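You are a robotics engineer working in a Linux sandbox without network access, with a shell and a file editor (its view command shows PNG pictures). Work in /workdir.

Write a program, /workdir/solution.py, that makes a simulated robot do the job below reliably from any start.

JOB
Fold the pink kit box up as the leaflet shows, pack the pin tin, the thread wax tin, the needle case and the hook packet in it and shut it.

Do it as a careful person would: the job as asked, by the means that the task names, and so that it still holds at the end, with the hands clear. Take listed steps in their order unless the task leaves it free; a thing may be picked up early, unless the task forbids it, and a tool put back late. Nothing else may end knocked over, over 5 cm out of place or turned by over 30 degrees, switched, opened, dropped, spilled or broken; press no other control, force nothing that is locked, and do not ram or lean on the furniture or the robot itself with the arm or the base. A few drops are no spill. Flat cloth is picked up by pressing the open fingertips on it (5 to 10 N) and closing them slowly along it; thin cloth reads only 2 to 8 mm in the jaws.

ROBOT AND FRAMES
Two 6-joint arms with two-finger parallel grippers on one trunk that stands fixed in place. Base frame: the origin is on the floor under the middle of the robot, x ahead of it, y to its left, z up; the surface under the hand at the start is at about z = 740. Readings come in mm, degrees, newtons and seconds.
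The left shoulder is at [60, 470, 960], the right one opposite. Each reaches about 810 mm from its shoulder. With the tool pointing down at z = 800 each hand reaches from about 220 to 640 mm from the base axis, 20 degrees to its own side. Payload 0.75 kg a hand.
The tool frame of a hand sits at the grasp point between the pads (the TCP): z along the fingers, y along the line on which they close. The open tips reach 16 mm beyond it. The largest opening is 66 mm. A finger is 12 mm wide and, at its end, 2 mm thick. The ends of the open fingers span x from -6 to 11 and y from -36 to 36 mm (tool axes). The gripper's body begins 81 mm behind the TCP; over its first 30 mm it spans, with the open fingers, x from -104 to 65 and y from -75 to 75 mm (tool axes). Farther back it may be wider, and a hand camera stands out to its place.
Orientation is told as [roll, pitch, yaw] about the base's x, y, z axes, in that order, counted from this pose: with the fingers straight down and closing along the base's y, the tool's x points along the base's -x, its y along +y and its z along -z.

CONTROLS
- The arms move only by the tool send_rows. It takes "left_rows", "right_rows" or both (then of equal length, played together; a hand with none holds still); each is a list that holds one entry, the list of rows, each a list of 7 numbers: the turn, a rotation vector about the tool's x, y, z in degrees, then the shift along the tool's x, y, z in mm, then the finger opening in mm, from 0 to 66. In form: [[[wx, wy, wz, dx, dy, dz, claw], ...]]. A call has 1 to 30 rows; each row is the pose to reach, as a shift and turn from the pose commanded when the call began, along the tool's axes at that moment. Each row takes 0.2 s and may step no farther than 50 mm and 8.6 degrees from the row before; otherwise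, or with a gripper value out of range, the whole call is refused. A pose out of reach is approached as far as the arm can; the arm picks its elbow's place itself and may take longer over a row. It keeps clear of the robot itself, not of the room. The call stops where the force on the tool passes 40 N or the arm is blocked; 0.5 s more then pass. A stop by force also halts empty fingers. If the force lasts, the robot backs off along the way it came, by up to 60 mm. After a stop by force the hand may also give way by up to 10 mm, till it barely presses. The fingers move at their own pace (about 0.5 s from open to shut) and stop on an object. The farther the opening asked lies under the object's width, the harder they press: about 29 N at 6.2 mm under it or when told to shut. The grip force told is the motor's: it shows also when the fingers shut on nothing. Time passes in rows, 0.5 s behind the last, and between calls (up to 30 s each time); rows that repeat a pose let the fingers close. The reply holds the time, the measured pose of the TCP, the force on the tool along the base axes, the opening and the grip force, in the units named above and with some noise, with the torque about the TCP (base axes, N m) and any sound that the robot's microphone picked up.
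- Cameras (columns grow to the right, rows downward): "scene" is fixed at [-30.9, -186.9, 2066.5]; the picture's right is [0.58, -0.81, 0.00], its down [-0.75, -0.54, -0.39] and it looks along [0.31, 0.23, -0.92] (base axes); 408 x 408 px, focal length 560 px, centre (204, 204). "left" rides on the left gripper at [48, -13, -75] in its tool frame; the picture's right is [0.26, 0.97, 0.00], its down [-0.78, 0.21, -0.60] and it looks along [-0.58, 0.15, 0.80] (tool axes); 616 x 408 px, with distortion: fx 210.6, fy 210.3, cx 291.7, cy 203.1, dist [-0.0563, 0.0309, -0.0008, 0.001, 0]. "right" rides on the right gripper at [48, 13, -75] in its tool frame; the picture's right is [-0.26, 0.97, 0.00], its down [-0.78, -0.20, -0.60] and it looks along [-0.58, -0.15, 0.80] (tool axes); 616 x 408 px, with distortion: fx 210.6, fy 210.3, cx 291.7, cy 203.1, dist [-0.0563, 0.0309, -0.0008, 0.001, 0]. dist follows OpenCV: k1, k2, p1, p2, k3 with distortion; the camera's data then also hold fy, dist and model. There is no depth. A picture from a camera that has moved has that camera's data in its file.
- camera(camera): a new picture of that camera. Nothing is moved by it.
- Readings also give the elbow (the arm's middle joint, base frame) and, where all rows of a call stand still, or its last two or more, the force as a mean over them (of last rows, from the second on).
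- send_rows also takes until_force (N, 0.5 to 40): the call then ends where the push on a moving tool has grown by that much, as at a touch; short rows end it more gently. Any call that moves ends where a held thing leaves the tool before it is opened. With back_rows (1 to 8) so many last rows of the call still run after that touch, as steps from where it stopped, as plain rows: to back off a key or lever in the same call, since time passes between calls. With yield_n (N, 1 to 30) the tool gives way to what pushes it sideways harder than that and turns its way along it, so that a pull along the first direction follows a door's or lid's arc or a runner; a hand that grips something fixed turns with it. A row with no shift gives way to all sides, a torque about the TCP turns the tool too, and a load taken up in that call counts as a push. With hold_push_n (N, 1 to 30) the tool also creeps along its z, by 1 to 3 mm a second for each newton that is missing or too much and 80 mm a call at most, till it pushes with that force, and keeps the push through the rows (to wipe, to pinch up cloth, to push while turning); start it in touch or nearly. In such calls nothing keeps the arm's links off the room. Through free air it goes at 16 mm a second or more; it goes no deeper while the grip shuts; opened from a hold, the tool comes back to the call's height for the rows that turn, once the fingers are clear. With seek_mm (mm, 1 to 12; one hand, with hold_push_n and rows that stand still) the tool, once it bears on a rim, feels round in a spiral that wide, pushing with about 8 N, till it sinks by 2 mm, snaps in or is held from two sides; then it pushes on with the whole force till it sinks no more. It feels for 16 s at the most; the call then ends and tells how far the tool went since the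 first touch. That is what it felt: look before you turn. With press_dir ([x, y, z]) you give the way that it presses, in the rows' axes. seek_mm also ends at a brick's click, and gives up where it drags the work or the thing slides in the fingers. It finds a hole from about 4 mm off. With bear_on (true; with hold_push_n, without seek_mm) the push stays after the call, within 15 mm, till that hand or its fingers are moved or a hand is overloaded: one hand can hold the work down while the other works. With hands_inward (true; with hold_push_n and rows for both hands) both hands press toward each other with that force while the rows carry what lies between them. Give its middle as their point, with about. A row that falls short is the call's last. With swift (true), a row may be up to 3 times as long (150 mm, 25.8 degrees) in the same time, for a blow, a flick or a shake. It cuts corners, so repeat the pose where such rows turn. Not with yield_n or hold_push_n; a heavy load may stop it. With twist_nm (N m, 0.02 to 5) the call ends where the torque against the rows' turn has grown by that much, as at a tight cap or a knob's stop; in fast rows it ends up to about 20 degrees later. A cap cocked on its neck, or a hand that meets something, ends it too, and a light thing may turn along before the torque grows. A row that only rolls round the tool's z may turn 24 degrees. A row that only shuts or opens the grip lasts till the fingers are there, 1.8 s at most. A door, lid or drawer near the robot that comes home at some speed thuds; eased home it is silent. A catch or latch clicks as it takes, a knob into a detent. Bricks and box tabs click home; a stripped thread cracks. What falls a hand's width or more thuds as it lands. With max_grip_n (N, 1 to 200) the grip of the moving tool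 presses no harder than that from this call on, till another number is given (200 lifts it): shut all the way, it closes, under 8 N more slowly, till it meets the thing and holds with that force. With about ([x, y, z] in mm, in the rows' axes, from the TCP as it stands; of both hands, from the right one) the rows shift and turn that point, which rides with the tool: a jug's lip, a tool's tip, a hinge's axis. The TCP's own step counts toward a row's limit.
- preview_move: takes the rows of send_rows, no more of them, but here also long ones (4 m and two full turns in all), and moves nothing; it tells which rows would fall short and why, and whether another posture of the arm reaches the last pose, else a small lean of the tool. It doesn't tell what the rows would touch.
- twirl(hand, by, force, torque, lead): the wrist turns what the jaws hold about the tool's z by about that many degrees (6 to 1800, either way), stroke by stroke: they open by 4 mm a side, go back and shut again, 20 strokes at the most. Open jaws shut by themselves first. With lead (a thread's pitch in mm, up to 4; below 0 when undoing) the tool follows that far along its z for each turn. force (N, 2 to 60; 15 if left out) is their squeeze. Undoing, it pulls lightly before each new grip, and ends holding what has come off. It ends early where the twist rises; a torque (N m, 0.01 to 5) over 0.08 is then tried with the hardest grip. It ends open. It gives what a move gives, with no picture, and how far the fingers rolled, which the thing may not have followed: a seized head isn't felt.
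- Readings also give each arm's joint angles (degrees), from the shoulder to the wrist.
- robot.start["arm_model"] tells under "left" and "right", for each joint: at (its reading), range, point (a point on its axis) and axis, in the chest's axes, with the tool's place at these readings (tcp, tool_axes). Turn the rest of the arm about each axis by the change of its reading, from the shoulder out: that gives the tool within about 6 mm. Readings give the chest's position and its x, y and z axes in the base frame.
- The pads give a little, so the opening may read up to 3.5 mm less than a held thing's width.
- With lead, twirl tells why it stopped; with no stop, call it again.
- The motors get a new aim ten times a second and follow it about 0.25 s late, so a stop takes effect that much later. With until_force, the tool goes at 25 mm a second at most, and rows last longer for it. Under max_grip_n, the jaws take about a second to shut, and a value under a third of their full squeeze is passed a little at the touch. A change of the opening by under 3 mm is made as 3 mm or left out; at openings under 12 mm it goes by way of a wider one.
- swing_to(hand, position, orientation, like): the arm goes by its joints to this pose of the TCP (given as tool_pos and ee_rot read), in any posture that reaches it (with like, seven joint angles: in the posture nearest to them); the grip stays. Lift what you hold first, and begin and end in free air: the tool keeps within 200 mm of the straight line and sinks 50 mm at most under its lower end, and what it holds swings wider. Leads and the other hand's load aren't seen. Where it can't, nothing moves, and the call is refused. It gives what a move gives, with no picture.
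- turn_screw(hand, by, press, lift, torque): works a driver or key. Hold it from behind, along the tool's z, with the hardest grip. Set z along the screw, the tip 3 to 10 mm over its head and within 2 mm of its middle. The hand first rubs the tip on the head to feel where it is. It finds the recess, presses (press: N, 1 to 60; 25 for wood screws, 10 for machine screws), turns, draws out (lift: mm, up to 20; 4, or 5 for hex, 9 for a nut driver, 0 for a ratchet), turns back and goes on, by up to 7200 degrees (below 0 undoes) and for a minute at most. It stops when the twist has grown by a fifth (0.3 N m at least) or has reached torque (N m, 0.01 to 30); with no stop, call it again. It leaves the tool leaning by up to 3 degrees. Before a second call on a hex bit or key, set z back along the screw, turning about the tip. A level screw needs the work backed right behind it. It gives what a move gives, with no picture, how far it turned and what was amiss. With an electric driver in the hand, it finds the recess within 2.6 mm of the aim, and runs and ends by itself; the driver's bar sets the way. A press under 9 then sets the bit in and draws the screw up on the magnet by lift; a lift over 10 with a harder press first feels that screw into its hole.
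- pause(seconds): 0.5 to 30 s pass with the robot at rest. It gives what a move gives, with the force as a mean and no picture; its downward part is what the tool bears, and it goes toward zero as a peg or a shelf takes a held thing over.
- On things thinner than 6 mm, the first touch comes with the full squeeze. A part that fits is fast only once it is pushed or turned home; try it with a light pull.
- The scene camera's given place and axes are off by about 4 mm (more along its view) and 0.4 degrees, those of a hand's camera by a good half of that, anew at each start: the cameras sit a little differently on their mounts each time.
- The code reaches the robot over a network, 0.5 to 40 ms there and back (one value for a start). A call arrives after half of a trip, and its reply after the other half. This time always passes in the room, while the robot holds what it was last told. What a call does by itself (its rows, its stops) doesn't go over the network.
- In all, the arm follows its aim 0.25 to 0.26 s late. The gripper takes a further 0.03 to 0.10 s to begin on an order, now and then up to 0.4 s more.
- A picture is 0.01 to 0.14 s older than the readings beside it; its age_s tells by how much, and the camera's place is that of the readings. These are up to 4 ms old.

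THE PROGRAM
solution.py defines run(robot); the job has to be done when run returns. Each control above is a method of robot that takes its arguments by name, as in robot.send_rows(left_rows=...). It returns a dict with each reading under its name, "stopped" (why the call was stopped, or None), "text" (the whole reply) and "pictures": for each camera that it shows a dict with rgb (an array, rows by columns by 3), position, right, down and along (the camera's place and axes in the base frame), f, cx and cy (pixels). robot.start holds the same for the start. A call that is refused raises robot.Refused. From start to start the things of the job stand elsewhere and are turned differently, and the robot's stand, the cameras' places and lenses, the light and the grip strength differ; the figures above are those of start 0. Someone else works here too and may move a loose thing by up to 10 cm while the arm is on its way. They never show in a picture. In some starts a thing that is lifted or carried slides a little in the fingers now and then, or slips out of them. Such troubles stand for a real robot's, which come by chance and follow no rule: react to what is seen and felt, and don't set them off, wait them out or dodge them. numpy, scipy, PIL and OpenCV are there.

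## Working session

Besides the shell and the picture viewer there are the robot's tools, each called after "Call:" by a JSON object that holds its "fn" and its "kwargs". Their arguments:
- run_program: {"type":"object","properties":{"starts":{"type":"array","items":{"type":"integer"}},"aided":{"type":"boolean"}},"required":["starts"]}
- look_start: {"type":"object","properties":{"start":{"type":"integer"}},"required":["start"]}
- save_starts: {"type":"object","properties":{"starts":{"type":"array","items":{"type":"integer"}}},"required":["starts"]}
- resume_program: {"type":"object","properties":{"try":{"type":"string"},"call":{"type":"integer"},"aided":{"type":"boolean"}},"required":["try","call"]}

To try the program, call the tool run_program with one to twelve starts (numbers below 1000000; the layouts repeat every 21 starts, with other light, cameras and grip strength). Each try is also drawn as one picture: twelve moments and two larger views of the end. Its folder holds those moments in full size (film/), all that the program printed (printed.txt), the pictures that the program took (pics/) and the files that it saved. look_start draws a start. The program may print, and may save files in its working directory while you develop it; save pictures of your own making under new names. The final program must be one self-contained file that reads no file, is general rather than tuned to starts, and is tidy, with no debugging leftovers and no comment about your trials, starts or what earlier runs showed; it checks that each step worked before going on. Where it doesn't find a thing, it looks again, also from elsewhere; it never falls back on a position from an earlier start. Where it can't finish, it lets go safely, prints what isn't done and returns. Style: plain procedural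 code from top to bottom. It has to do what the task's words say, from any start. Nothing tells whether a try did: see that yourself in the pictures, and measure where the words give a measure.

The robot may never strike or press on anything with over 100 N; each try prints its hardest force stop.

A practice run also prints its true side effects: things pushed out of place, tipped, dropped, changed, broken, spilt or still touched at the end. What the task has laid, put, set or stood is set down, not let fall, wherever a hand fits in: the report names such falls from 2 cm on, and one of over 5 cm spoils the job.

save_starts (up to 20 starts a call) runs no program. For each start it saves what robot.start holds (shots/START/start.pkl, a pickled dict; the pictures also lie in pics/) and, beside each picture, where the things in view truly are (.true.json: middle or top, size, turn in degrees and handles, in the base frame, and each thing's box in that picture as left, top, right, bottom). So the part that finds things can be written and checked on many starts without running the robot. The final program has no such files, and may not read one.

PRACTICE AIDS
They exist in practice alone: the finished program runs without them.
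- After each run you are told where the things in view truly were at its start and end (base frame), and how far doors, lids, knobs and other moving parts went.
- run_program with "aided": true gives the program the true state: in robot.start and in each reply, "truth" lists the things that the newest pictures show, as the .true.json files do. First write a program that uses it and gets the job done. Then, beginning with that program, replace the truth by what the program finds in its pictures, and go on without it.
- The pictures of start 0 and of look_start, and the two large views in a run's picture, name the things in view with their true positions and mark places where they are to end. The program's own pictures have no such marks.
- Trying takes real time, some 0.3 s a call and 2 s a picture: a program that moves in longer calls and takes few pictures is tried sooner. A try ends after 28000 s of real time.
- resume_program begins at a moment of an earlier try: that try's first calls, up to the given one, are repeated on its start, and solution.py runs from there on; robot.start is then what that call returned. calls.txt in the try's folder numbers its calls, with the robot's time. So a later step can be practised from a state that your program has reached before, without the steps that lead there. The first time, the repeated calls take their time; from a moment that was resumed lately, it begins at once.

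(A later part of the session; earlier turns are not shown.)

```bash
cd /workdir; cat src/e_steps.py src/g_close.py
```

```text
# ---------------------------------------------------------------- the sides and the ears

def fan(way, turns):
    return [(abs(deg) / 5, (rot_z(deg) @ vec(*way, 0))[:2]) for deg in turns]


def side_grips(s):
    return [(cost + abs(y) / 20, ("side", s), (s * 124, y), way)
            for y in (0, -40, 40) for cost, way in fan((-s, 0), (0, -20, 20, -35, 35))]


def fold_side(s):
    name = "side", s
    plans = [plan_lift(Edge(name, name, (s * 144.4, y), 136.6), FULL_BEND, presses((0, y), (-s * 40, y), (-s * 70, y)))
             for y in (0, -40, 40)]
    plan = chosen(best(plans), "lift a side")
    get_ready(plan, vec(4 * s, 0, -18))
    lift_edge(plan, FULL_BEND, 6)
    tell(plan.hand, "bent"); dwell(5); tell(plan.hand, "held")
    ease_off(plan, FULL_BEND)
    look(plan.hand)


def ear_grips(name):
    s, end = name[1], PANELS[name][2][1]
    return [(cost, (s * 124, end * 102), way) for cost, way in fan((-s, 0), (0, -15, 15, -30, 30))]


def fold_ear(name):
    far = [(0, 150), (0, 230), (0, 275)] if name[0] == "front ear" else [(0, 230), (0, 275), (0, -150), (0, -90)]
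    twist_in(name, ear_grips(name), presses(*far), {PANELS[name][0]: 88})


# ---------------------------------------------------------------- the front
# Either crease of the wall top may give first, so only their sum, the roll, is steered.

FRONT_EDGE = Edge("rim", "inner", (0, -170.9), 189.0)
INWARD = vec(0, 1, 0)
FIRST_ROLL, SET_ROLL = 68.0, 108.0


def rolled(front, roll):
    """Crease angles with the front wall so far up and its top rolled so far over."""
    share = np.interp(angle("rim") - angle("inner"), [-20, 20], [0.1, 0.9])
    rim = np.interp(roll, [0, 100, 150, 180], [0, 100 * share, 5 + 100 * share, 90])
    return creases({"front": front, "rim": rim, "inner": roll - rim})


def roll_now():
    return angle("rim") + angle("inner")


def expect_front(front, roll):
    for name, value, spread in (("front", front, 8), ("rim", roll / 2, 15), ("inner", roll / 2, 15)):
        expect(name, value, spread)
    box_was_touched()


def on_inner_wall(front, roll, y, clear=0):
    point, F = panel_point(rolled(front, roll), "inner", (0, y))
    return point - F[:, 2] * (CARD / 2 + clear)


def raising(front, roll, lean, finger):
    """A fingertip behind the half raised inner wall pushes the front wall up."""
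    R = turn([lean, 0, 0]) @ tool_axes(-UP, -finger * INWARD)
    push = panel_point(rolled(front, roll), "inner", (0, 0))[1][:, 2] * np.interp(front, [15, 45], [3.5, 2.5])
    return Pose(on_inner_wall(front, roll, -155) - R @ fingertip(finger, LIFT_CLAW), R, LIFT_CLAW, push)


def plan_front_lift():
    stages = [(0, FIRST_ROLL), (35, FIRST_ROLL), (70, FIRST_ROLL)]
    options = [(abs(lean - 25) / 4, (FRONT_EDGE, lean, finger),
                [carrying(FRONT_EDGE, 0, PRISE_LEAN, finger, 0)] + [raising(*stage, lean, finger) for stage in stages])
               for lean in (20, 25) for finger in (-1, 1)]
    return plan_stroke(options, [creases()] + [rolled(*stage) for stage in stages], ["front", "rim", "inner"],
                       presses((0, 0), (0, 20), (-50, 10), (50, 10), (0, 35)))


def lift_front():
    plan = chosen(plan_front_lift(), "lift the front wall")
    get_ready(plan, vec(0, -4, -18))
    lift_edge(plan, FIRST_ROLL - 12, 6)
    stroke(plan.hand, *(raising(front, FIRST_ROLL, *plan.choice[1:]) for front in np.linspace(10, 72, 10)))
    tell(plan.hand, "up"); dwell(3); tell(plan.hand, "held")
    way = [slack(raising(*(k * vec(72, FIRST_ROLL)), *plan.choice[1:])) for k in np.linspace(1, KEPT_SHARE - 0.1, 5)]
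    stroke(plan.hand, *way, withdrawn(way[-1], 40), step=20)
    expect_front(*(KEPT_SHARE * vec(72, FIRST_ROLL)))
    tell(plan.hand, "free")
    look(plan.hand)


def top_bends(n):
    return [rolled(np.interp(k, [0, 0.3], [angle("front"), 35]), roll_now() + (SET_ROLL - roll_now()) * k)
            for k in np.linspace(0, 1, n)]


def plan_top_bend():
    grips = [(cost, (0, -146), way) for cost, way in fan((0, 1), (0, -15, 15, -30, 30))]
    return plan_pinch("inner", grips, top_bends(4))


def bend_top():
    """Pinch the inner wall and turn it in, with the foot of the front wall pressed on the mat."""
    plan = chosen(plan_top_bend(), "bend the wall top")
    let_up()
    park(other(plan.hand))
    take_hold(plan.hand, "inner", plan.choice)
    poses = [pinching(shape, "inner", *plan.choice, 0) for shape in top_bends(12)]
    stroke(plan.hand, *(pose._replace(force=-UP * min(4, 2 * k)) for k, pose in enumerate(poses)), step=20, degrees=7)
    tell(plan.hand, "twisted"); dwell(4); peek(plan.hand); tell(plan.hand, "held")
    stroke(plan.hand, *(pinching(rolled(38, roll), "inner", *plan.choice, 0)
                        for roll in np.linspace(SET_ROLL, KEPT_SHARE * SET_ROLL, 7)[1:]), step=20, degrees=8.2)
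    expect_front(40, KEPT_SHARE * SET_ROLL)
    let_go(plan.hand)
    tell(plan.hand, "free")
    look(plan.hand)


def spanning(tip, other_tip, along, finger, force):
    """The pose with one fingertip at a point and the other at another, pointing as near as may be along a way."""
    across, claw = unit(tip - other_tip), np.linalg.norm(tip - other_tip)
    R = tool_axes(along - across * (across @ along), finger * across)
    return Pose(tip - R @ fingertip(finger, claw), R, claw, force)


def rolling(s, finger, steps):
    """One fingertip rolls the inner wall down. The other first presses side s upright, so that its ear fits
    under the wall top, and then goes round the corner to close the roll against the front wall."""
    keys = np.array([
        # front, roll, the tip's gap, the other tip from it (bearing, distance, rise), lean, push down and on the side
        (angle("front"), roll_now(), 12, 17, 62, -15, 24, 0, 0),
        (angle("front"), roll_now(), 1, 17, 62, -15, 24, 0, 0),
        (62, 66, 1, 17, 61, -22, 14, 1, 0),
        (78, 86, 1, 17, 61, -23, 8, 2, 0),
        (82, 90, 1, 14, 47, -21, 6, 2, 1.5),
        (92, 100, 1, 10, 46, -14, 4, 3, 1.5),
        (92, 125, 1, 10, 46, -3, 0, 4, 1.5),
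        (91, 150, 1, 10, 46, 0, -5, 5, 1.5),
        (90, 148, 1, -15, 62, -2, 0, 4, 0),
        (90, 148, 1, -50, 62, -10, 12, 4, 0),
        (90, 148, 0, -90, 32, -15, 25, 4, 0),
        (90, 152, 0, -90, 22, -10.3, 25, 4, 0)])
    poses = []
    for k in np.arange(steps * (len(keys) - 1) + 1) / steps:
        front, roll, gap, bearing, reach, rise, lean, down, inward = (np.interp(k, range(len(keys)), key) for key in keys.T)
        tip = on_inner_wall(front, roll, -152, gap) + vec(s * 52, 0, 0)
        poses.append(spanning(tip, tip + (rot_z(bearing) @ vec(reach, 0, rise)) * [s, 1, 1], turn([lean, 0, 0]) @ -UP,
                              finger, vec(-s * inward, 0, -down)))
    return poses, [rolled(*key[:2]) for key in keys]


def squeezing(s, finger, lean):
    """The double wall between the pads. Tipping them inward makes the inner pad draw the inner wall down."""
    R = turn([lean, 0, 0]) @ tool_axes(-UP, finger * INWARD)
    width = np.interp(lean, [-20, 0, 25], [19, 9.5, 19])
    return Pose(vec(s * 52, -73, 30) - R @ fingertip(-finger, width), R, 0, -UP * np.interp(lean, [15, 25], [8, 3]))


def plan_roll(s):
    name = "side", -s
    upright = creases({name: 90.5})
    holds = [(cost + abs(y - 15) / 20, ((-s * 122, y), way, flip), [pinching(upright, name, (-s * 122, y), way, flip, 24)])
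             for y in (15, -10, 35) for cost, way in fan((s, 0), (0, -15, 15, -30, 30, -42, 42)) for flip in (-1, 1)]
    options = [(0, (s, finger), rolling(s, finger, 1)[0]) for finger in (-1, 1)]
    return plan_stroke(options, rolling(s, 1, 1)[1], NAMES, lambda hand: holds, [name])


RIDGE = vec(0, -69.5, 54)


def ridge_presses(s):
    """Ways to set shut fingertips across the ridge of the double wall, toward its end at side s."""
    for x, across, along, flip in product((85, 70, 55, 40), (0, 10, 20, 30, 40, -10, -20), (0, 12, 24, 36), (-1, 1)):
        R = turn([-across, 0, 0]) @ turn([0, s * along, 0]) @ tool_axes(-UP, vec(flip, 0, 0))
        pose = Pose(RIDGE + vec(s * x, 0, 0) - R @ TIP, R, 0)
        yield abs(across) / 3 + along / 12, pose, [pose._replace(force=-28 * UP)]


def plan_beside(hand, options, busy, shapes):
    """The best option for one hand while the other has a pose."""
    rest, plans = hand_balls(other(hand), *busy[:3]), []
    for plan in rate(hand, options, [(card_tree([shape]), FREE) for shape in shapes], 500):
        room = min(plan.room, 0.7 * gap_between(plan.balls, rest))
        plans.append(plan._replace(worth=plan.worth - plan.room + room, room=room))
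    return best(plans)


# ---------------------------------------------------------------- the back wall, the wings and the flap

LID_FOLDS = {"flap": 120.0, ("wing", -1): 172.0, ("wing", 1): 172.0}


def wall_grips():
    """Grips (cost, wall, spot, way) on the tray's three standing walls."""
    turns = (0, -15, 15, -30, 30, -45, 45, -55, 55)
    return ([(cost / 2, ("side", s), (s * 112, y), way) for s in (-1, 1) for y in (-25, 0, 25) for cost, way in fan((-s, 0), turns)]
            + [(4 + cost / 2, "front", (x, -88), way) for x in (-45, 0, 45) for cost, way in fan((0, 1), turns)])


def tipped(name, grip, bends, claw=0):
    return [pinching(creases({"back": bend}), name, *grip, claw) for bend in bends]


def plan_tipping(end):
    plans, trees = [], {name: wall_tree(name) for name in {grip[1] for grip in wall_grips()}}
    for (cost, name, spot, way), flip, hand in product(wall_grips(), (-1, 1), HANDS):
        poses = tipped(name, (spot, way, flip), np.linspace(angle("back"), end, 5), 20)
        plans += rate(hand, [(cost, (name, (spot, way, flip)), poses)], [(trees[name],) * 2] + [(FREE, FREE)] * 4, 1)
    return best(plans)


def take_tray(end):
    plan = chosen(plan_tipping(end), "tip the tray")
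    let_up()
    park(other(plan.hand))
    take_hold(plan.hand, *plan.choice)
    return plan


def raise_back():
    """Tip the tray over onto the lid, which the mat keeps flat; the lid's weight then holds it up."""
    state["base"] = "back"
    plan = take_tray(103)
    poses = tipped(*plan.choice, np.linspace(angle("back"), 103, 14))
    stroke(plan.hand, *(pose._replace(force=-UP * min(4, 2 * k)) for k, pose in enumerate(poses)), step=30, degrees=8.2)
    tell(plan.hand, "tipped"); dwell(4); tell(plan.hand, "held")
    stroke(plan.hand, *tipped(*plan.choice, np.linspace(103, 48, 8)), step=30, degrees=8.2)
    expect("back", 44, 10)
    box_was_touched()
    let_go(plan.hand)
    park()
    look("scene")


def lower_tray():
    """Set the tray down on its floor, which lifts the lid."""
    plan = take_tray(0)
    stroke(plan.hand, *tipped(*plan.choice, np.linspace(angle("back"), 0, 8)), step=30, degrees=8.2)
    state["base"] = "floor"
    expect("back", 38, 10)
    expect("lid", 0, 3)
    box_was_touched()
    let_go(plan.hand)
    park()
    look("scene")


def plan_lid_fold(name):
    if name == "flap":
        edges = [(Edge(name, name, (x, 292.2), 176), [(x, 170), (x, 140)]) for x in (0, -40, 40)]
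    else:
        edges = [(Edge(name, name, (name[1] * 132.2, y), 122), [(0, y), (-name[1] * 40, y), (-name[1] * 65, y)]) for y in (195, 180, 215)]
    return best(plan_lift(edge, LID_FOLDS[name], presses(*spots)) for edge, spots in edges)


def fold_on_lid(name):
    """Fold a wing or the flap flat on the lid, from where it springs back to a little beyond square."""
    plan = chosen(plan_lid_fold(name), "fold a flap of the lid")
    get_ready(plan, vec(*(4 * np.array(PANELS[name][2])), -18))
    lift_edge(plan, LID_FOLDS[name], 7 if name == "flap" else 6)
    if LID_FOLDS[name] > 160:
        move(plan.hand, aimed_pose(plan.hand)._replace(force=-8 * UP))
    tell(plan.hand, "bent"); dwell(5); peek(plan.hand); tell(plan.hand, "held")
    ease_off(plan, LID_FOLDS[name])
    look(plan.hand)


# ---------------------------------------------------------------- shutting the lid

LID_HINGE, TUCKING, AJAR = 119.7, 148.0, 172.0
LEVER = 48.0, 15.0


def lid_swing():
    return angle("back") + angle("lid")


def lid_shape(total):
    """Crease angles as the lid swings over: the back wall goes first, then the lid's own crease."""
    back = min(total - angle("lid"), np.interp(total - angle("lid"), [55, 100], [55, 90]))
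    return creases({"back": back, "lid": total - back})


def swinging(s, skew, spin, total, gap=0, out=0):
    """Shut fingers come in from side s and lie behind the lid."""
    point, F = panel_point(lid_shape(total), "lid", (s * (66 + out), LID_HINGE + 100))
    R = rot_z(skew) @ turn([0, s * np.interp(total, [60, 160], [75, 40]), 0]) @ leaning(spin, 0, 0)
    edges = (finger_edges(0, 0) - TIP) @ R.T @ F
    sunk = edges[s * edges[:, 0] < 26, 2].max() + CARD / 2 + gap
    return Pose(point - F[:, 2] * sunk - R @ TIP, R, 0, F[:, 2] * 2 * (gap == 0))


def planted(x, flip, lean):
    """Both fingertips stand on the double wall, the hand leaning out to the front."""
    R = turn([lean, 0, 0]) @ tool_axes(-UP, vec(flip, 0, 0))
    corner = min((vec(side, 0, 16) for side in (-2, 7.5)), key=lambda point: R[2] @ point)
    return Pose(vec(x, -68.5, 51) - R @ corner, R, 34)


def plan_swing(s):
    totals = (lid_swing(), lid_swing(), 70, 100, 130, 180)
    options = [(abs(skew) / 10, (s, skew, spin), [swinging(s, skew, spin, total, 8, 50 * (k == 0)) for k, total in enumerate(totals)])
               for skew, spin in product(range(-30, 31, 15), range(0, 360, 90))]
    plans = []
    for hand in HANDS:
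        works = rate(hand, options, [(card_tree([lid_shape(total)]), FREE) for total in totals], 8)
        stands = [(abs(x) / 8, (x, flip), [planted(x, flip, lean)._replace(force=-12 * UP) for lean in LEVER])
                  for x in (0, -15 * s, -30 * s) for flip in (-1, 1)]
        for work, stand in product(works, rate(other(hand), stands, [(card_tree([lid_shape(TUCKING)]), FREE)] * 2, 6)):
            room = min(work.room, stand.room, 0.7 * gap_between(work.balls, stand.balls))
            plans.append(work._replace(worth=room - work.room + work.worth - stand.room + stand.worth, room=room, hold=stand.choice))
    return best(plans)
```

```bash
cd /workdir; cat dev/e.py; cat src/dbg.py; cat dev/mk.py dev/ed.py dev/plan1.py dev/lib.py dev/sheet.py
```

```text
def calibrate(robot):
    begin(robot); state["robot"] = Spy(robot)
    t = TRUTH["pink kit box"]; state["mean"][SLOT["box"]] = [*t["centre"][:2], 0, 0, 0, t["yaw"]]
    known = {h: fit_fingers(h, robot.start["pictures"][h], 66) for h in HANDS}
    for c in ("scene", "left", "right"):
        v = make_view(c, robot.start["pictures"][c], robot.start); state["mean"], state["cov"], n = fit_view(v); say(c, n, len(v["edges"][0]), est_line())
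    for h in HANDS: swing(h, parked(h))
    look("scene")
    for h in HANDS:
        s = SIDE[h]; c = vec(420, 100 * s, 0)
        for d, z, yaw, lean, tw in (((0, 0), 900, 0, 10, 180), ((0, -40 * s), 850, -70 * s, 30, -90 * s), ((40, 0), 840, -120 * s, 12, 180), ((-20, -40*s), 850, 30 * s, 35, -40 * s), ((0, 20*s), 820, -60 * s, 0, 0)):
            swing(h, Pose(c + vec(*d, z), leaning(yaw, lean, tw), 66)); v = look(h)
            known[h] = known[h] or fit_fingers(h, v["picture"], 66)
        swing(h, parked(h))
        for k in ("offset", "mount", "sag"): say(h, known[h], k, state["mean"][SLOT[h, k]].round(2).tolist(), np.sqrt(np.diag(state["cov"]))[SLOT[h, k]].round(2).tolist())
def tip_now(h, finger):
    p, R, w, _ = hand_pose(h); b, B = box_pose()
    return np.r_[((p + R @ fingertip(finger, w) - b) @ B)[:2], (finger_edges(finger, w) @ R[2]).min() + p[2] - 740]
def tell(hand, tag="", finger=0):
    p, R = hand_pose(hand)[:2]; b, B = box_pose(); r = state["reply"]
    say(f"[{CALLS[0]}] {tag} {hand[0]} tip{tip_now(hand, finger)} err{(p-aimed_pose(hand)[0])@B} q{np.round(read_joints(hand)).astype(int)} F{np.linalg.norm(r[hand+'_contact_force']):.0f} w{r[hand+'_gripper_width']} g{r[hand+'_grip_force']} {truth_line()}")
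def cheat():
    state["mean"][SLOT["creases"][1:]] = [TRUTH["pink kit box" + TN[n]]["now"] if "pink kit box" + TN[n] in TRUTH else angle(n) for n in NAMES[1:]]
def plan_line(p):
    np.set_printoptions(precision=1, suppress=True, linewidth=200, legacy="1.25")
    h='' if p.hold is None else ' hold '+str(p.hold) if not isinstance(p.hold, Pose) else ' hold %s l%.0f'%((p.hold.p+p.hold.R@TIP)[:2].round().astype(int),np.degrees(np.arccos(-p.hold.R[2,2])))
    return 'PLAN %.0f/%.0f %s %s%s'%(p.worth,p.room,p.hand[0],p.choice,h)
def survey():
    let_up(); park(); v = take_view("scene"); sh = find_box(v, state["mean"][5] + np.arange(-40, 41, 4)); say(f"[{CALLS[0]}] survey {sh:.2f} EST {est_line()} TRUE {truth_line()}"); box_was_touched()
def drag(goal):
    for _ in range(3):
        way = way_to(goal)
        if len(way) <= 2: break
        tree = card_tree([creases()]); ob = [(tree, tree)]
        spots = {"right": [(0, -30)], "left": [(0, 200)]}
        hold = {h: rate(h, presses(*spots[h])(h), ob, 1)[0].choice for h in HANDS}
        for h in HANDS: hold_down(h, hold[h], -9 * UP)
        pull = unit(np.r_[(way[-1] - way[0])[:2], 0]) * 4
        send({h: [(joints_for(h, p), 0, -9 * UP + pull) for p in (from_box(hold[h], placed(*pl)) for pl in way)] for h in HANDS})
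        for h in HANDS: let_up(h)
        survey()
def closing():
        plan = chosen(best(plan_swing(s) for s in (-1, 1)), "swing"); h, o = plan.hand, other(plan.hand)
        stand = planted(*plan.hold, LEVER[0])
        travel(o, from_box(raised(stand, 45))); look(o); stroke(o, raised(stand, 10)); look(o)
        stroke(o, raised(stand, 4), stand._replace(force=-6 * UP), step=4); tell(o, "landed")
        move(o, hand_pose(o)._replace(claw=34, force=-12 * UP)); tell(o, "holding"); peek(o)
        travel(h, from_box(swinging(*plan.choice, lid_swing(), 8, 50)))
        t = lid_swing(); stroke(h, swinging(*plan.choice, t, 8, 50), swinging(*plan.choice, t, 8))
        for end in (120, 135, TUCKING):
            stroke(h, *(swinging(*plan.choice, k) for k in np.linspace(t, end, 2 + int((end - t) / 5))), step=8); t = end
            tell(h, f"to {end}"); peek(o)
        state["choice"] = plan.choice, plan.hold, h; checkpoint("swept")
        for lean in (30, 22, 15):
            stroke(o, planted(*plan.hold, lean)._replace(force=-12 * UP), degrees=3); tell(o, f"lean {lean}")
        peek(o); peek(h)
        for end in (160, AJAR):
            stroke(h, *(swinging(*plan.choice, k)._replace(force=-4 * UP) for k in np.linspace(t, end, 5)), step=8); t = end
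            tell(h, f"to {end}")
        peek(o); peek(h); checkpoint("ajar")
        away = planted(*plan.hold, 35); stroke(o, away._replace(force=-3 * UP), withdrawn(away, 50)); tell(h, "alone")
        for f in (4, 10): stroke(h, swinging(*plan.choice, 182)._replace(force=-f * UP), step=4); tell(h, f"press {f}")
        dwell(5); peek(o)
        stroke(h, slack(swinging(*plan.choice, 180)), raised(swinging(*plan.choice, 180), 25), step=4); tell(h, "off"); peek(o); dwell(10); tell(h, "later"); dwell(30); tell(h, "later"); peek(o)
def run(robot):
    restore(robot, BLOB); QUIET.extend([("front ear", -1), ("front ear", 1), ("back ear", -1), ("back ear", 1), ("side", 1), ("side", -1), "front", "rim", "inner"])
    try:
        fold_on_lid("flap")
        slide_box(wall_grips(), vec(300, -20, -90))
        for s in (-1, 1):
            fold_on_lid(("wing", s))
        slide_box(wall_grips(), vec(370, -50, -60))
        lower_tray(); checkpoint("lowered")
        closing()
    except Mishap as e:
        say("MISHAP", e); peek("scene"); peek("left"); peek("right")

import pickle, time, copy, warnings
warnings.simplefilter("ignore")
np.set_printoptions(precision=1, suppress=True, linewidth=200)
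OUT = open("dbg.txt", "w")
def say(*a): print(" ".join(" ".join(map(str, a)).split()).replace("[ ", "[").replace(" ]", "]"), file=OUT, flush=True)
CALLS = [0]
TRUTH = {}
QUIET = []
TN = {"floor": "", "front": " front wall", "rim": " wall top", "inner": " inner wall", "back": " back wall", "lid": " lid", "flap": " lid flap"}
for s_, n_ in ((-1, " left"), (1, " right")):
    TN.update({("side", s_): n_ + " side", ("front ear", s_): n_ + " front ear", ("back ear", s_): n_ + " back ear", ("wing", s_): n_ + " lid wing"})
def short(n): return n if isinstance(n, str) else n[0][0] + n[0].split()[-1][0:2] + "-+"[n[1] > 0]
class Spy:
    def __init__(s, r): s.r = r; s.start = r.start; s.Refused = r.Refused; s.note(r.start)
    def note(s, r):
        if r.get("truth"):
            TRUTH.clear(); TRUTH.update({t["name"]: t for t in r["truth"]})
    def __getattr__(s, n):
        def f(**k):
            CALLS[0] += 1
            r = getattr(s.r, n)(**k); s.note(r)
            extra = [l for l in r["text"].split("\n") if not l.startswith(("time_s", "left_", "right_", "chest", "left joints", "right joints", "taken", "stops so far"))]
            if extra: say("  [%d]" % CALLS[0], " | ".join(extra))
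            return r
        return f
def truth_line():
    b = TRUTH.get("pink kit box")
    return (f"({b['centre'][0]:.0f},{b['centre'][1]:.0f},{b['centre'][2]-740:.0f},{b['yaw']:.0f}" + (f",t{b['tilt']}) " if b['tilt'] else ") ") if b else "") + " ".join(f"{short(n)}={TRUTH['pink kit box' + TN[n]]['now']:.0f}" for n in NAMES[1:] if n not in QUIET and "pink kit box" + TN[n] in TRUTH and abs(TRUTH['pink kit box' + TN[n]]['now']) > .5)
def est_line():
    return f"{state['mean'][SLOT['box']][[0,1,5]]} " + " ".join(f"{short(n)}={angle(n):.0f}" for n in NAMES[1:] if n not in QUIET and abs(angle(n)) > .5)
def tell(hand, tag=""):
    p, R = hand_pose(hand); b, B = box_pose(); r = state["reply"]
    say(f"[{CALLS[0]}] {tag} {hand} tcp{(p-b)@B} err{(p-aimed_pose(hand)[0])@B} q{np.round(read_joints(hand)).astype(int)} F{np.array(r[hand+'_contact_force'])@B} w{r[hand+'_gripper_width']} g{r[hand+'_grip_force']}")
def project(view, X):
    o, C = camera_pose(view); Y = (np.atleast_2d(X) - o) @ C
    uv = cv2.projectPoints(Y, np.zeros(3), np.zeros(3), *lens(view["picture"]))[0].reshape(-1, 2)
    uv[(Y[:, 2] < 5) | (abs(Y[:, :2] / Y[:, 2:]).max(1) > 2.2)] = -99
    return uv
def overlay(view, name):
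    im = view["picture"]["rgb"][..., ::-1].copy(); b, B = box_pose(); o, C = camera_in_box(view, state["mean"])
    _, pts, _, _ = model_outline(panel_frames(state["mean"][SLOT["creases"]]), o, C, view["picture"]["f"])
    if len(pts):
        for u, v in project(view, pts @ B.T + b):
            if 0 <= u < im.shape[1] - 1 and 0 <= v < im.shape[0] - 1: im[int(round(v)), int(round(u))] = (0, 255, 255)
    cv2.putText(im, name, (4, 14), 0, .5, (255, 255, 0))
    cv2.imwrite(f"o_{CALLS[0]:03d}_{view['camera']}.png", im)
def peek(camera, tag=""):
    pic = state["robot"].camera(camera=camera)["pictures"][camera]
    im = pic["rgb"][..., ::-1].copy(); cv2.putText(im, f"{CALLS[0]} {tag}", (4, 14), 0, .5, (255, 255, 0))
    cv2.imwrite(f"o_{CALLS[0]:03d}_{camera}.png", im)
_look = look
CHEAT = [False]
def look(camera, *a, **k):
    v = _look(camera, *a, **k); overlay(v, str(CALLS[0]))
    say(f"[{CALLS[0]}] look {camera} {v['explained']}/{len(v['edges'][0])} EST {est_line()}  TRUE {truth_line()}")
    if CHEAT[0]: cheat()
    return v
def checkpoint(name):
    pickle.dump(({k: tuple(v) if isinstance(v, Pose) else v for k, v in state.items() if k != "robot"}, CALLS[0]), open(f"cp_{name}.pkl", "wb")); say(f"CHECKPOINT {name} at call {CALLS[0]}")
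def restore(robot, blob):
    import base64, zlib
    st, CALLS[0] = pickle.loads(zlib.decompress(base64.b64decode(blob))); state.clear(); state["base"] = "floor"; state["things"] = {}; state.update(st); state["robot"] = Spy(robot)
    for h in HANDS: state["hold", h] = Pose(*state["hold", h]) if state.get(("hold", h)) else None

"""usage: mk.py exp.py [checkpoint.pkl]  -> solution.py"""
import sys,glob,base64,zlib,pickle
s=''.join(open(f).read() for f in sorted(glob.glob('src/?_*.py')))+open('src/dbg.py').read()
if len(sys.argv)>2:
    st,n=pickle.load(open(sys.argv[2],'rb'));st['reply']={k:v for k,v in st['reply'].items() if k not in('pictures','truth')}
    s+='BLOB=%r\n'%base64.b64encode(zlib.compress(pickle.dumps((st,n))));print('resume at call',n)
else: s+='BLOB=None\n'
open('solution.py','w').write(s+open(sys.argv[1]).read())
def sub(f,a,b):
    f='/workdir/src/'+[x for x in __import__('os').listdir('/workdir/src') if x.startswith(f) and x.endswith('.py')][0]
    s=open(f).read(); assert s.count(a)==1,(f,a,s.count(a)); open(f,'w').write(s.replace(a,b))
def redef(f,name,new):
    """replace a top-level def"""
    import re
    f='/workdir/src/'+[x for x in __import__('os').listdir('/workdir/src') if x.startswith(f) and x.endswith('.py')][0]
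    s=open(f).read(); a=s.index('def %s('%name) if s.startswith('def %s('%name) else s.index('\ndef %s('%name)+1
    m=re.search(r'\n\n\n(?=\S)',s[a:]); b=a+m.start() if m else len(s.rstrip('\n'))
    open(f,'w').write(s[:a]+new.strip('\n')+s[b:] if new.strip() else s[:a]+s[b:].lstrip('\n'))
exec(open('/workdir/dev/lib.py').read())
import time
class Rb: pass
r=Rb(); r.start=pickle.load(open('/workdir/shots/9/start.pkl','rb')); begin(r)
def put(x,y,yaw): state['mean'][SLOT['box']]=[x,y,0,0,0,yaw]
def setc(d): state['mean'][SLOT['creases']]=0; state['mean'][SLOT['creases']]=creases(d)
def show(p):
    if p is None: return '-'
    h='' if p.hold is None else ' hold '+str(p.hold) if not isinstance(p.hold, Pose) else ' hold %s l%.0f'%((p.hold.p+p.hold.R@TIP)[:2].round().astype(int),np.degrees(np.arccos(-p.hold.R[2,2])))
    return '%.0f/%.0f %s %s%s'%(p.worth,p.room,p.hand[0],p.choice,h)
def extent():
    b,B=box_pose(); c=card_cloud(creases())@B.T+b; return c.min(0)[:2].round().astype(int),c.max(0)[:2].round().astype(int)
import glob,pickle,sys
exec(''.join(open(f).read() for f in sorted(glob.glob('/workdir/src/?_*.py'))))
np.set_printoptions(precision=2,suppress=True,linewidth=200)
def jac(h,q):
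    p,R=forward(h,q);J=np.zeros((6,6))
    for j in range(6):
        p1,R1=forward(h,q+1e-3*(np.arange(6)==j));J[:,j]=np.r_[(p1-p)/1000,np.radians(rotvec(R1@R.T))]/np.radians(1e-3)
    return J
"""usage: sheet.py run [first last] [cols] -> view/a.png"""
import sys,glob,cv2,numpy as np
d=sorted(glob.glob(f'runs/{sys.argv[1]}*'))[-1];a=sys.argv[2:]
fs=sorted(glob.glob(d+'/o_*.png'),key=lambda f:int(f.split('/')[-1].split('_')[1]));num=lambda f:int(f.split('/')[-1].split('_')[1])
if a and ',' in a[0]: fs=[f for f in fs if str(num(f)) in a[0].split(',')];a=[0,0]+a[1:]
elif a: fs=[f for f in fs if int(a[0])<=num(f)<=int(a[1])]
c=int(a[2]) if len(a)>2 else 3;s=float(a[3]) if len(a)>3 else .8
ims=[cv2.imread(f) for f in fs];ims=[np.pad(i,((0,0),(0,616-i.shape[1]),(0,0))) for i in ims]
while len(ims)%c: ims.append(ims[0]*0)
cv2.imwrite('view/a.png',cv2.resize(np.vstack([np.hstack(ims[i:i+c]) for i in range(0,len(ims),c)]),None,fx=s,fy=s,interpolation=cv2.INTER_AREA if s<1 else cv2.INTER_CUBIC));print(len(fs))
```

```bash
cd /workdir; for r in 018 025 028 032 034 038 039 040 041 042 043; do echo "=== $r"; awk '/^def run\(robot\)/{f=1} f' runs/${r}_start9/solution.py | cut -c1-260; done
```

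```text
=== 018
def run(robot):
    restore(robot, BLOB)
    drag(vec(440, -125, 0)); checkpoint("drag")
    do_side(-1, [50]); checkpoint("s1")
    twist_side(-1, vec(365, -160, -10)); checkpoint("t1")
    do_side(1, [0, -50, 50]); checkpoint("s2")
    twist_side(1, vec(370, -120, 0)); checkpoint("t2")
=== 025
def run(robot):
    restore(robot, BLOB); CHEAT[0] = True
    try:
        look("scene")
        fold_side(-1); checkpoint("s1")
        slide_box(("side", -1), side_grips(-1), vec(365, -160, -12)); survey(); checkpoint("m1")
        fold_side(1); checkpoint("s2")
    except Mishap as e:
        say("MISHAP", e); peek("scene"); peek("left"); peek("right")
=== 028
def run(robot):
    restore(robot, BLOB); CHEAT[0] = True
    try:
        slide_box(("side", 1), side_grips(1), vec(360, -195, 2)); checkpoint("m2")
        for name in [("front ear", 1), ("front ear", -1), ("back ear", -1), ("back ear", 1)]:
            fold_ear(name); checkpoint(short(name))
        survey(); peek("scene"); checkpoint("ears")
    except Mishap as e:
        say("MISHAP", e); peek("scene"); peek("left"); peek("right")
=== 032
def run(robot):
    restore(robot, BLOB); CHEAT[0] = True; QUIET.extend([("back ear", -1), ("back ear", 1)])
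    try:
        lift_front(); checkpoint("lift")
        bend_top(); checkpoint("bend")
        plan = chosen(plan_fork([(0, 20), (0, 35), (0, 200), (0, 270)]), "roll"); h = plan.hand
        get_ready(plan)
        travel(h, from_box(raised(forking(*fork_stages(2)[0], *plan.choice, 15), 25))); look(h); checkpoint("prefork")
        stages = fork_stages(27)
        stroke(h, forking(*stages[0], *plan.choice, 10))
        for k in range(0, 27, 3):
            stroke(h, *(forking(*st, *plan.choice) for st in stages[k:k + 3]), step=6); tell(h, f"{np.round(stages[k + 2])}")
            if k % 6 == 0: peek(h)
        set_claw(h, 0); tell(h, "shut"); peek(h)
        move(h, aimed_pose(h)._replace(force=-15 * UP)); tell(h, "pressed")
        move(h, slack(aimed_pose(h))); let_go(h); tell(h, "free"); peek(h)
    except Mishap as e:
        say("MISHAP", e); peek("scene"); peek("left"); peek("right")
=== 034
def run(robot):
    restore(robot, BLOB); CHEAT[0] = True; QUIET.extend([("back ear", -1), ("back ear", 1)])
    try:
        s = 1
        plan = chosen(plan_roll(s), "roll"); h, o = plan.hand, other(plan.hand); finger = plan.choice[1]
        park(h)
        take_hold(o, ("side", -s), plan.hold)
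        stroke(o, pinching(creases({("side", -s): 90.5}), ("side", -s), *plan.hold, 0)._replace(force=-5 * UP)); tell(o, "upright")
        expect(("side", -s), 90.5, 2); box_was_touched(); look(o)
        poses, _ = rolling(s, finger, 3)
        travel(h, from_box(raised(poses[0], 45))); look(h)
        checkpoint("preroll")
        poses, _ = rolling(s, finger, 3)
        stroke(h, raised(poses[0], 8), poses[0]); tell(h, "at", finger); peek(h)
        for k in range(1, len(poses), 3):
            stroke(h, *poses[k:k + 3], step=6); tell(h, f"key {k // 3 + 1}", finger)
            if k // 3 in (1, 2, 4, 5, 7, 9): peek(h)
        set_claw(h, 0); tell(h, "shut"); peek(h)
        move(h, aimed_pose(h)._replace(force=-15 * UP)); tell(h, "pressed")
        move(h, slack(aimed_pose(h))); let_go(h); tell(h, "free"); peek(h); checkpoint("front")
    except Mishap as e:
        say("MISHAP", e); peek("scene"); peek("left"); peek("right")
=== 038
def run(robot):
    restore(robot, BLOB); CHEAT[0] = True; QUIET.extend([("back ear", -1), ("back ear", 1), ("front ear", -1), ("front ear", 1)])
    try:
        s = 1; h, o, finger = "right", "left", 1
        stroke(h, squeezing(s, finger, 25)); set_claw(h, 0); tell(h, "shut")
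        stroke(h, *(squeezing(s, finger, lean) for lean in (18, 12, 6, 0)), degrees=3); tell(h, "upright"); dwell(2)
        checkpoint("sixty")
        stroke(h, slack(squeezing(s, finger, 0)))
        set_claw(h, 13); tell(h, "eased", finger)
        stroke(h, shallow(s, finger, 0, 42, 13, 0)); tell(h, "raised", finger)
        stroke(h, shallow(s, finger, 12, 44, 15, 0)); tell(h, "leant", finger)
        set_claw(h, 0); tell(h, "shut", finger); peek(h)
        for lean in (6, 0, -6, -12, -18, -24, -30):
            stroke(h, shallow(s, finger, lean, np.interp(lean, [-30, 12], [39, 44]), 0, 9), degrees=2); tell(h, f"lean {lean}", finger)
        peek(h)
        stroke(h, shallow(s, finger, 0, 40, 0, 0))
        let_go(h); tell(h, "free"); peek(h); checkpoint("front")
    except Mishap as e:
        say("MISHAP", e); peek("scene"); peek("left"); peek("right")
=== 039
def run(robot):
    restore(robot, BLOB); CHEAT[0] = True; QUIET.extend([("back ear", -1), ("back ear", 1), ("front ear", -1), ("front ear", 1)])
    try:
        s = 1; h, o, finger = "right", "left", 1
        stroke(h, squeezing(s, finger, 25)); set_claw(h, 0); tell(h, "shut", finger)
        stroke(h, *(squeezing(s, finger, lean) for lean in (18, 12, 6, 0)), degrees=3); tell(h, "upright", finger); dwell(3)
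        checkpoint("sixty")
        stroke(h, seating(0, finger))
        for k in range(1, len(KEYS)):
            stroke(h, *(seating(k - d, finger) for d in (0.66, 0.33, 0)), step=6); tell(h, f"key {k} {tip_now(h, -finger)}", finger)
            if k in (4, 7, 9): peek(h)
        stroke(h, slack(seating(8, finger)), raised(seating(7, finger), 50)); tell(h, "free"); peek(h); checkpoint("front")
    except Mishap as e:
        say("MISHAP", e); peek("scene"); peek("left"); peek("right")
=== 040
def run(robot):
    restore(robot, BLOB); CHEAT[0] = True; QUIET.extend([("back ear", -1), ("back ear", 1), ("front ear", -1), ("front ear", 1)])
    try:
        s = 1; h, o, finger = "right", "left", 1
        for n, v in (("front", 90), ("rim", 58), ("inner", 122), (("side", 1), 90), (("front ear", 1), 90), (("front ear", -1), 90)): expect(n, v, 1)
        let_go(o); park(o)
        b, B = box_pose(); now = aimed_pose(h); held = Pose((now.p - b) @ B, B.T @ now.R, 0, -1 * UP); held.p[2] = ((hand_pose(h).p - b) @ B)[2]
        goal = vec(352, -105, -28)
        move(h, *(from_box(held, placed(*place)) for place in way_to(goal)[::2] + [goal]), step=25); tell(h, "moved")
        box_is_near(goal, 5)
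        plan = chosen(plan_beside(o, ridge_presses(-s), hand_pose(h)), "press")
        travel(o, from_box(raised(plan.choice, 45))); look(o)
        stroke(o, raised(plan.choice, 10)); look(o); tell(o, "above")
        checkpoint("prepress")
        stroke(o, plan.choice._replace(force=-6 * UP), step=4); tell(o, "on"); peek(o)
        set_claw(h, 8.5); tell(h, "eased")
        for f in (10, 15, 20, 25):
            move(o, hand_pose(o)._replace(claw=0, force=-f * UP)); tell(o, f"press {f}")
        set_claw(h, 0); tell(h, "squeezed"); peek(o)
        move(o, hand_pose(o)._replace(claw=0), raised(hand_pose(o), 40)._replace(claw=0)); let_go(h); tell(h, "free"); peek(h); checkpoint("front")
    except Mishap as e:
        say("MISHAP", e); peek("scene"); peek("left"); peek("right")
=== 041
def run(robot):
    restore(robot, BLOB); CHEAT[0] = True; QUIET.extend([("back ear", -1), ("back ear", 1), ("front ear", -1), ("front ear", 1)])
    try:
        s = 1; h, o, finger = "right", "left", 1
        for n, v in (("front", 90), ("rim", 58), ("inner", 122), (("side", 1), 90), (("front ear", 1), 90), (("front ear", -1), 90)): expect(n, v, 1)
        let_go(o); park(o)
        b, B = box_pose(); now = aimed_pose(h); held = Pose((now.p - b) @ B, B.T @ now.R, 0, -1 * UP); held.p[2] = ((hand_pose(h).p - b) @ B)[2]
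        goal = vec(388, -110, -20)
        move(h, *(from_box(held, placed(*place)) for place in way_to(goal)[::2] + [goal]), step=25); tell(h, "moved")
        box_is_near(goal, 5)
        plan = chosen(plan_beside(o, ridge_presses(-s), hand_pose(h)), "press")
        travel(o, from_box(raised(plan.choice, 45))); look(o)
        stroke(o, raised(plan.choice, 10)); look(o); tell(o, "above")
        checkpoint("prepress")
        stroke(o, plan.choice._replace(force=-6 * UP), step=4); tell(o, "on"); peek(o)
        set_claw(h, 8.5); tell(h, "eased")
        for f in (12, 17, 22, 28):
            move(o, hand_pose(o)._replace(claw=0, force=-f * UP)); tell(o, f"press {f}")
        set_claw(h, 0); tell(h, "squeezed"); peek(o)
        move(o, hand_pose(o)._replace(claw=0), raised(hand_pose(o), 40)._replace(claw=0)); let_go(h); tell(h, "free"); peek(h); checkpoint("front")
    except Mishap as e:
        say("MISHAP", e); peek("scene"); peek("left"); peek("right")
=== 042
def run(robot):
    restore(robot, BLOB); CHEAT[0] = True; QUIET.extend([("back ear", -1), ("back ear", 1), ("front ear", -1), ("front ear", 1)])
    try:
        s = 1; h, o, finger = "right", "left", 1
        b, B = box_pose(); R = B.T @ aimed_pose(o).R
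        at = Pose(vec(-85, -69.5, 54) - R @ TIP, R, 0)
        stroke(o, raised(at, 14)); stroke(o, raised(at, 8), step=3); tell(o, "above")
        stroke(o, at._replace(force=-6 * UP), step=4); tell(o, "on")
        move(o, hand_pose(o)._replace(claw=0, force=B @ vec(0, -2, -16))); tell(o, "press"); peek(o)
        checkpoint("pressing")
        now = hand_pose(h); pivot = now.p + now.R @ fingertip(finger, 9)
        for lean in (-6, -12, -18, -24):
            R = B @ turn([lean, 0, 0]) @ B.T @ now.R
            w = 9 * np.cos(np.radians(lean)) - 28 * np.sin(np.radians(lean))
            move(h, Pose(pivot + UP * lean / 8 - R @ fingertip(finger, w), R, 0, -6 * UP), degrees=2); tell(h, f"lean {lean}", finger)
        move(o, hand_pose(o)._replace(claw=0, force=B @ vec(0, -3, -23))); tell(o, "press more"); peek(o)
        set_claw(h, state["reply"][h + "_gripper_width"] - 1.5); tell(h, "eased", finger)
        move(h, now._replace(claw=7.5, force=-6 * UP), degrees=2); tell(h, "upright", finger)
        set_claw(h, 0); tell(h, "squeezed"); peek(o)
        move(o, hand_pose(o)._replace(claw=0), raised(hand_pose(o), 40)._replace(claw=0)); set_claw(h, 30); tell(h, "free"); peek(h); checkpoint("front")
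    except Mishap as e:
        say("MISHAP", e); peek("scene"); peek("left"); peek("right")
=== 043
def run(robot):
    restore(robot, BLOB); QUIET.extend([("front ear", -1), ("front ear", 1)]); cheat()
    try:
        move("right", withdrawn(aimed_pose("right"), 70), step=15); park(); look("scene")
        slide_box(wall_grips(), vec(350, -85, -40)); checkpoint("pretip")
        raise_back(); checkpoint("back")
        fold_flap(); checkpoint("flap")
        slide_box(wall_grips(), vec(350, 0, -90)); checkpoint("turned")
        fold_wing(-1); fold_wing(1); let_up(); park(); look("scene"); checkpoint("wings")
    except Mishap as e:
        say("MISHAP", e); peek("scene"); peek("left"); peek("right")
```

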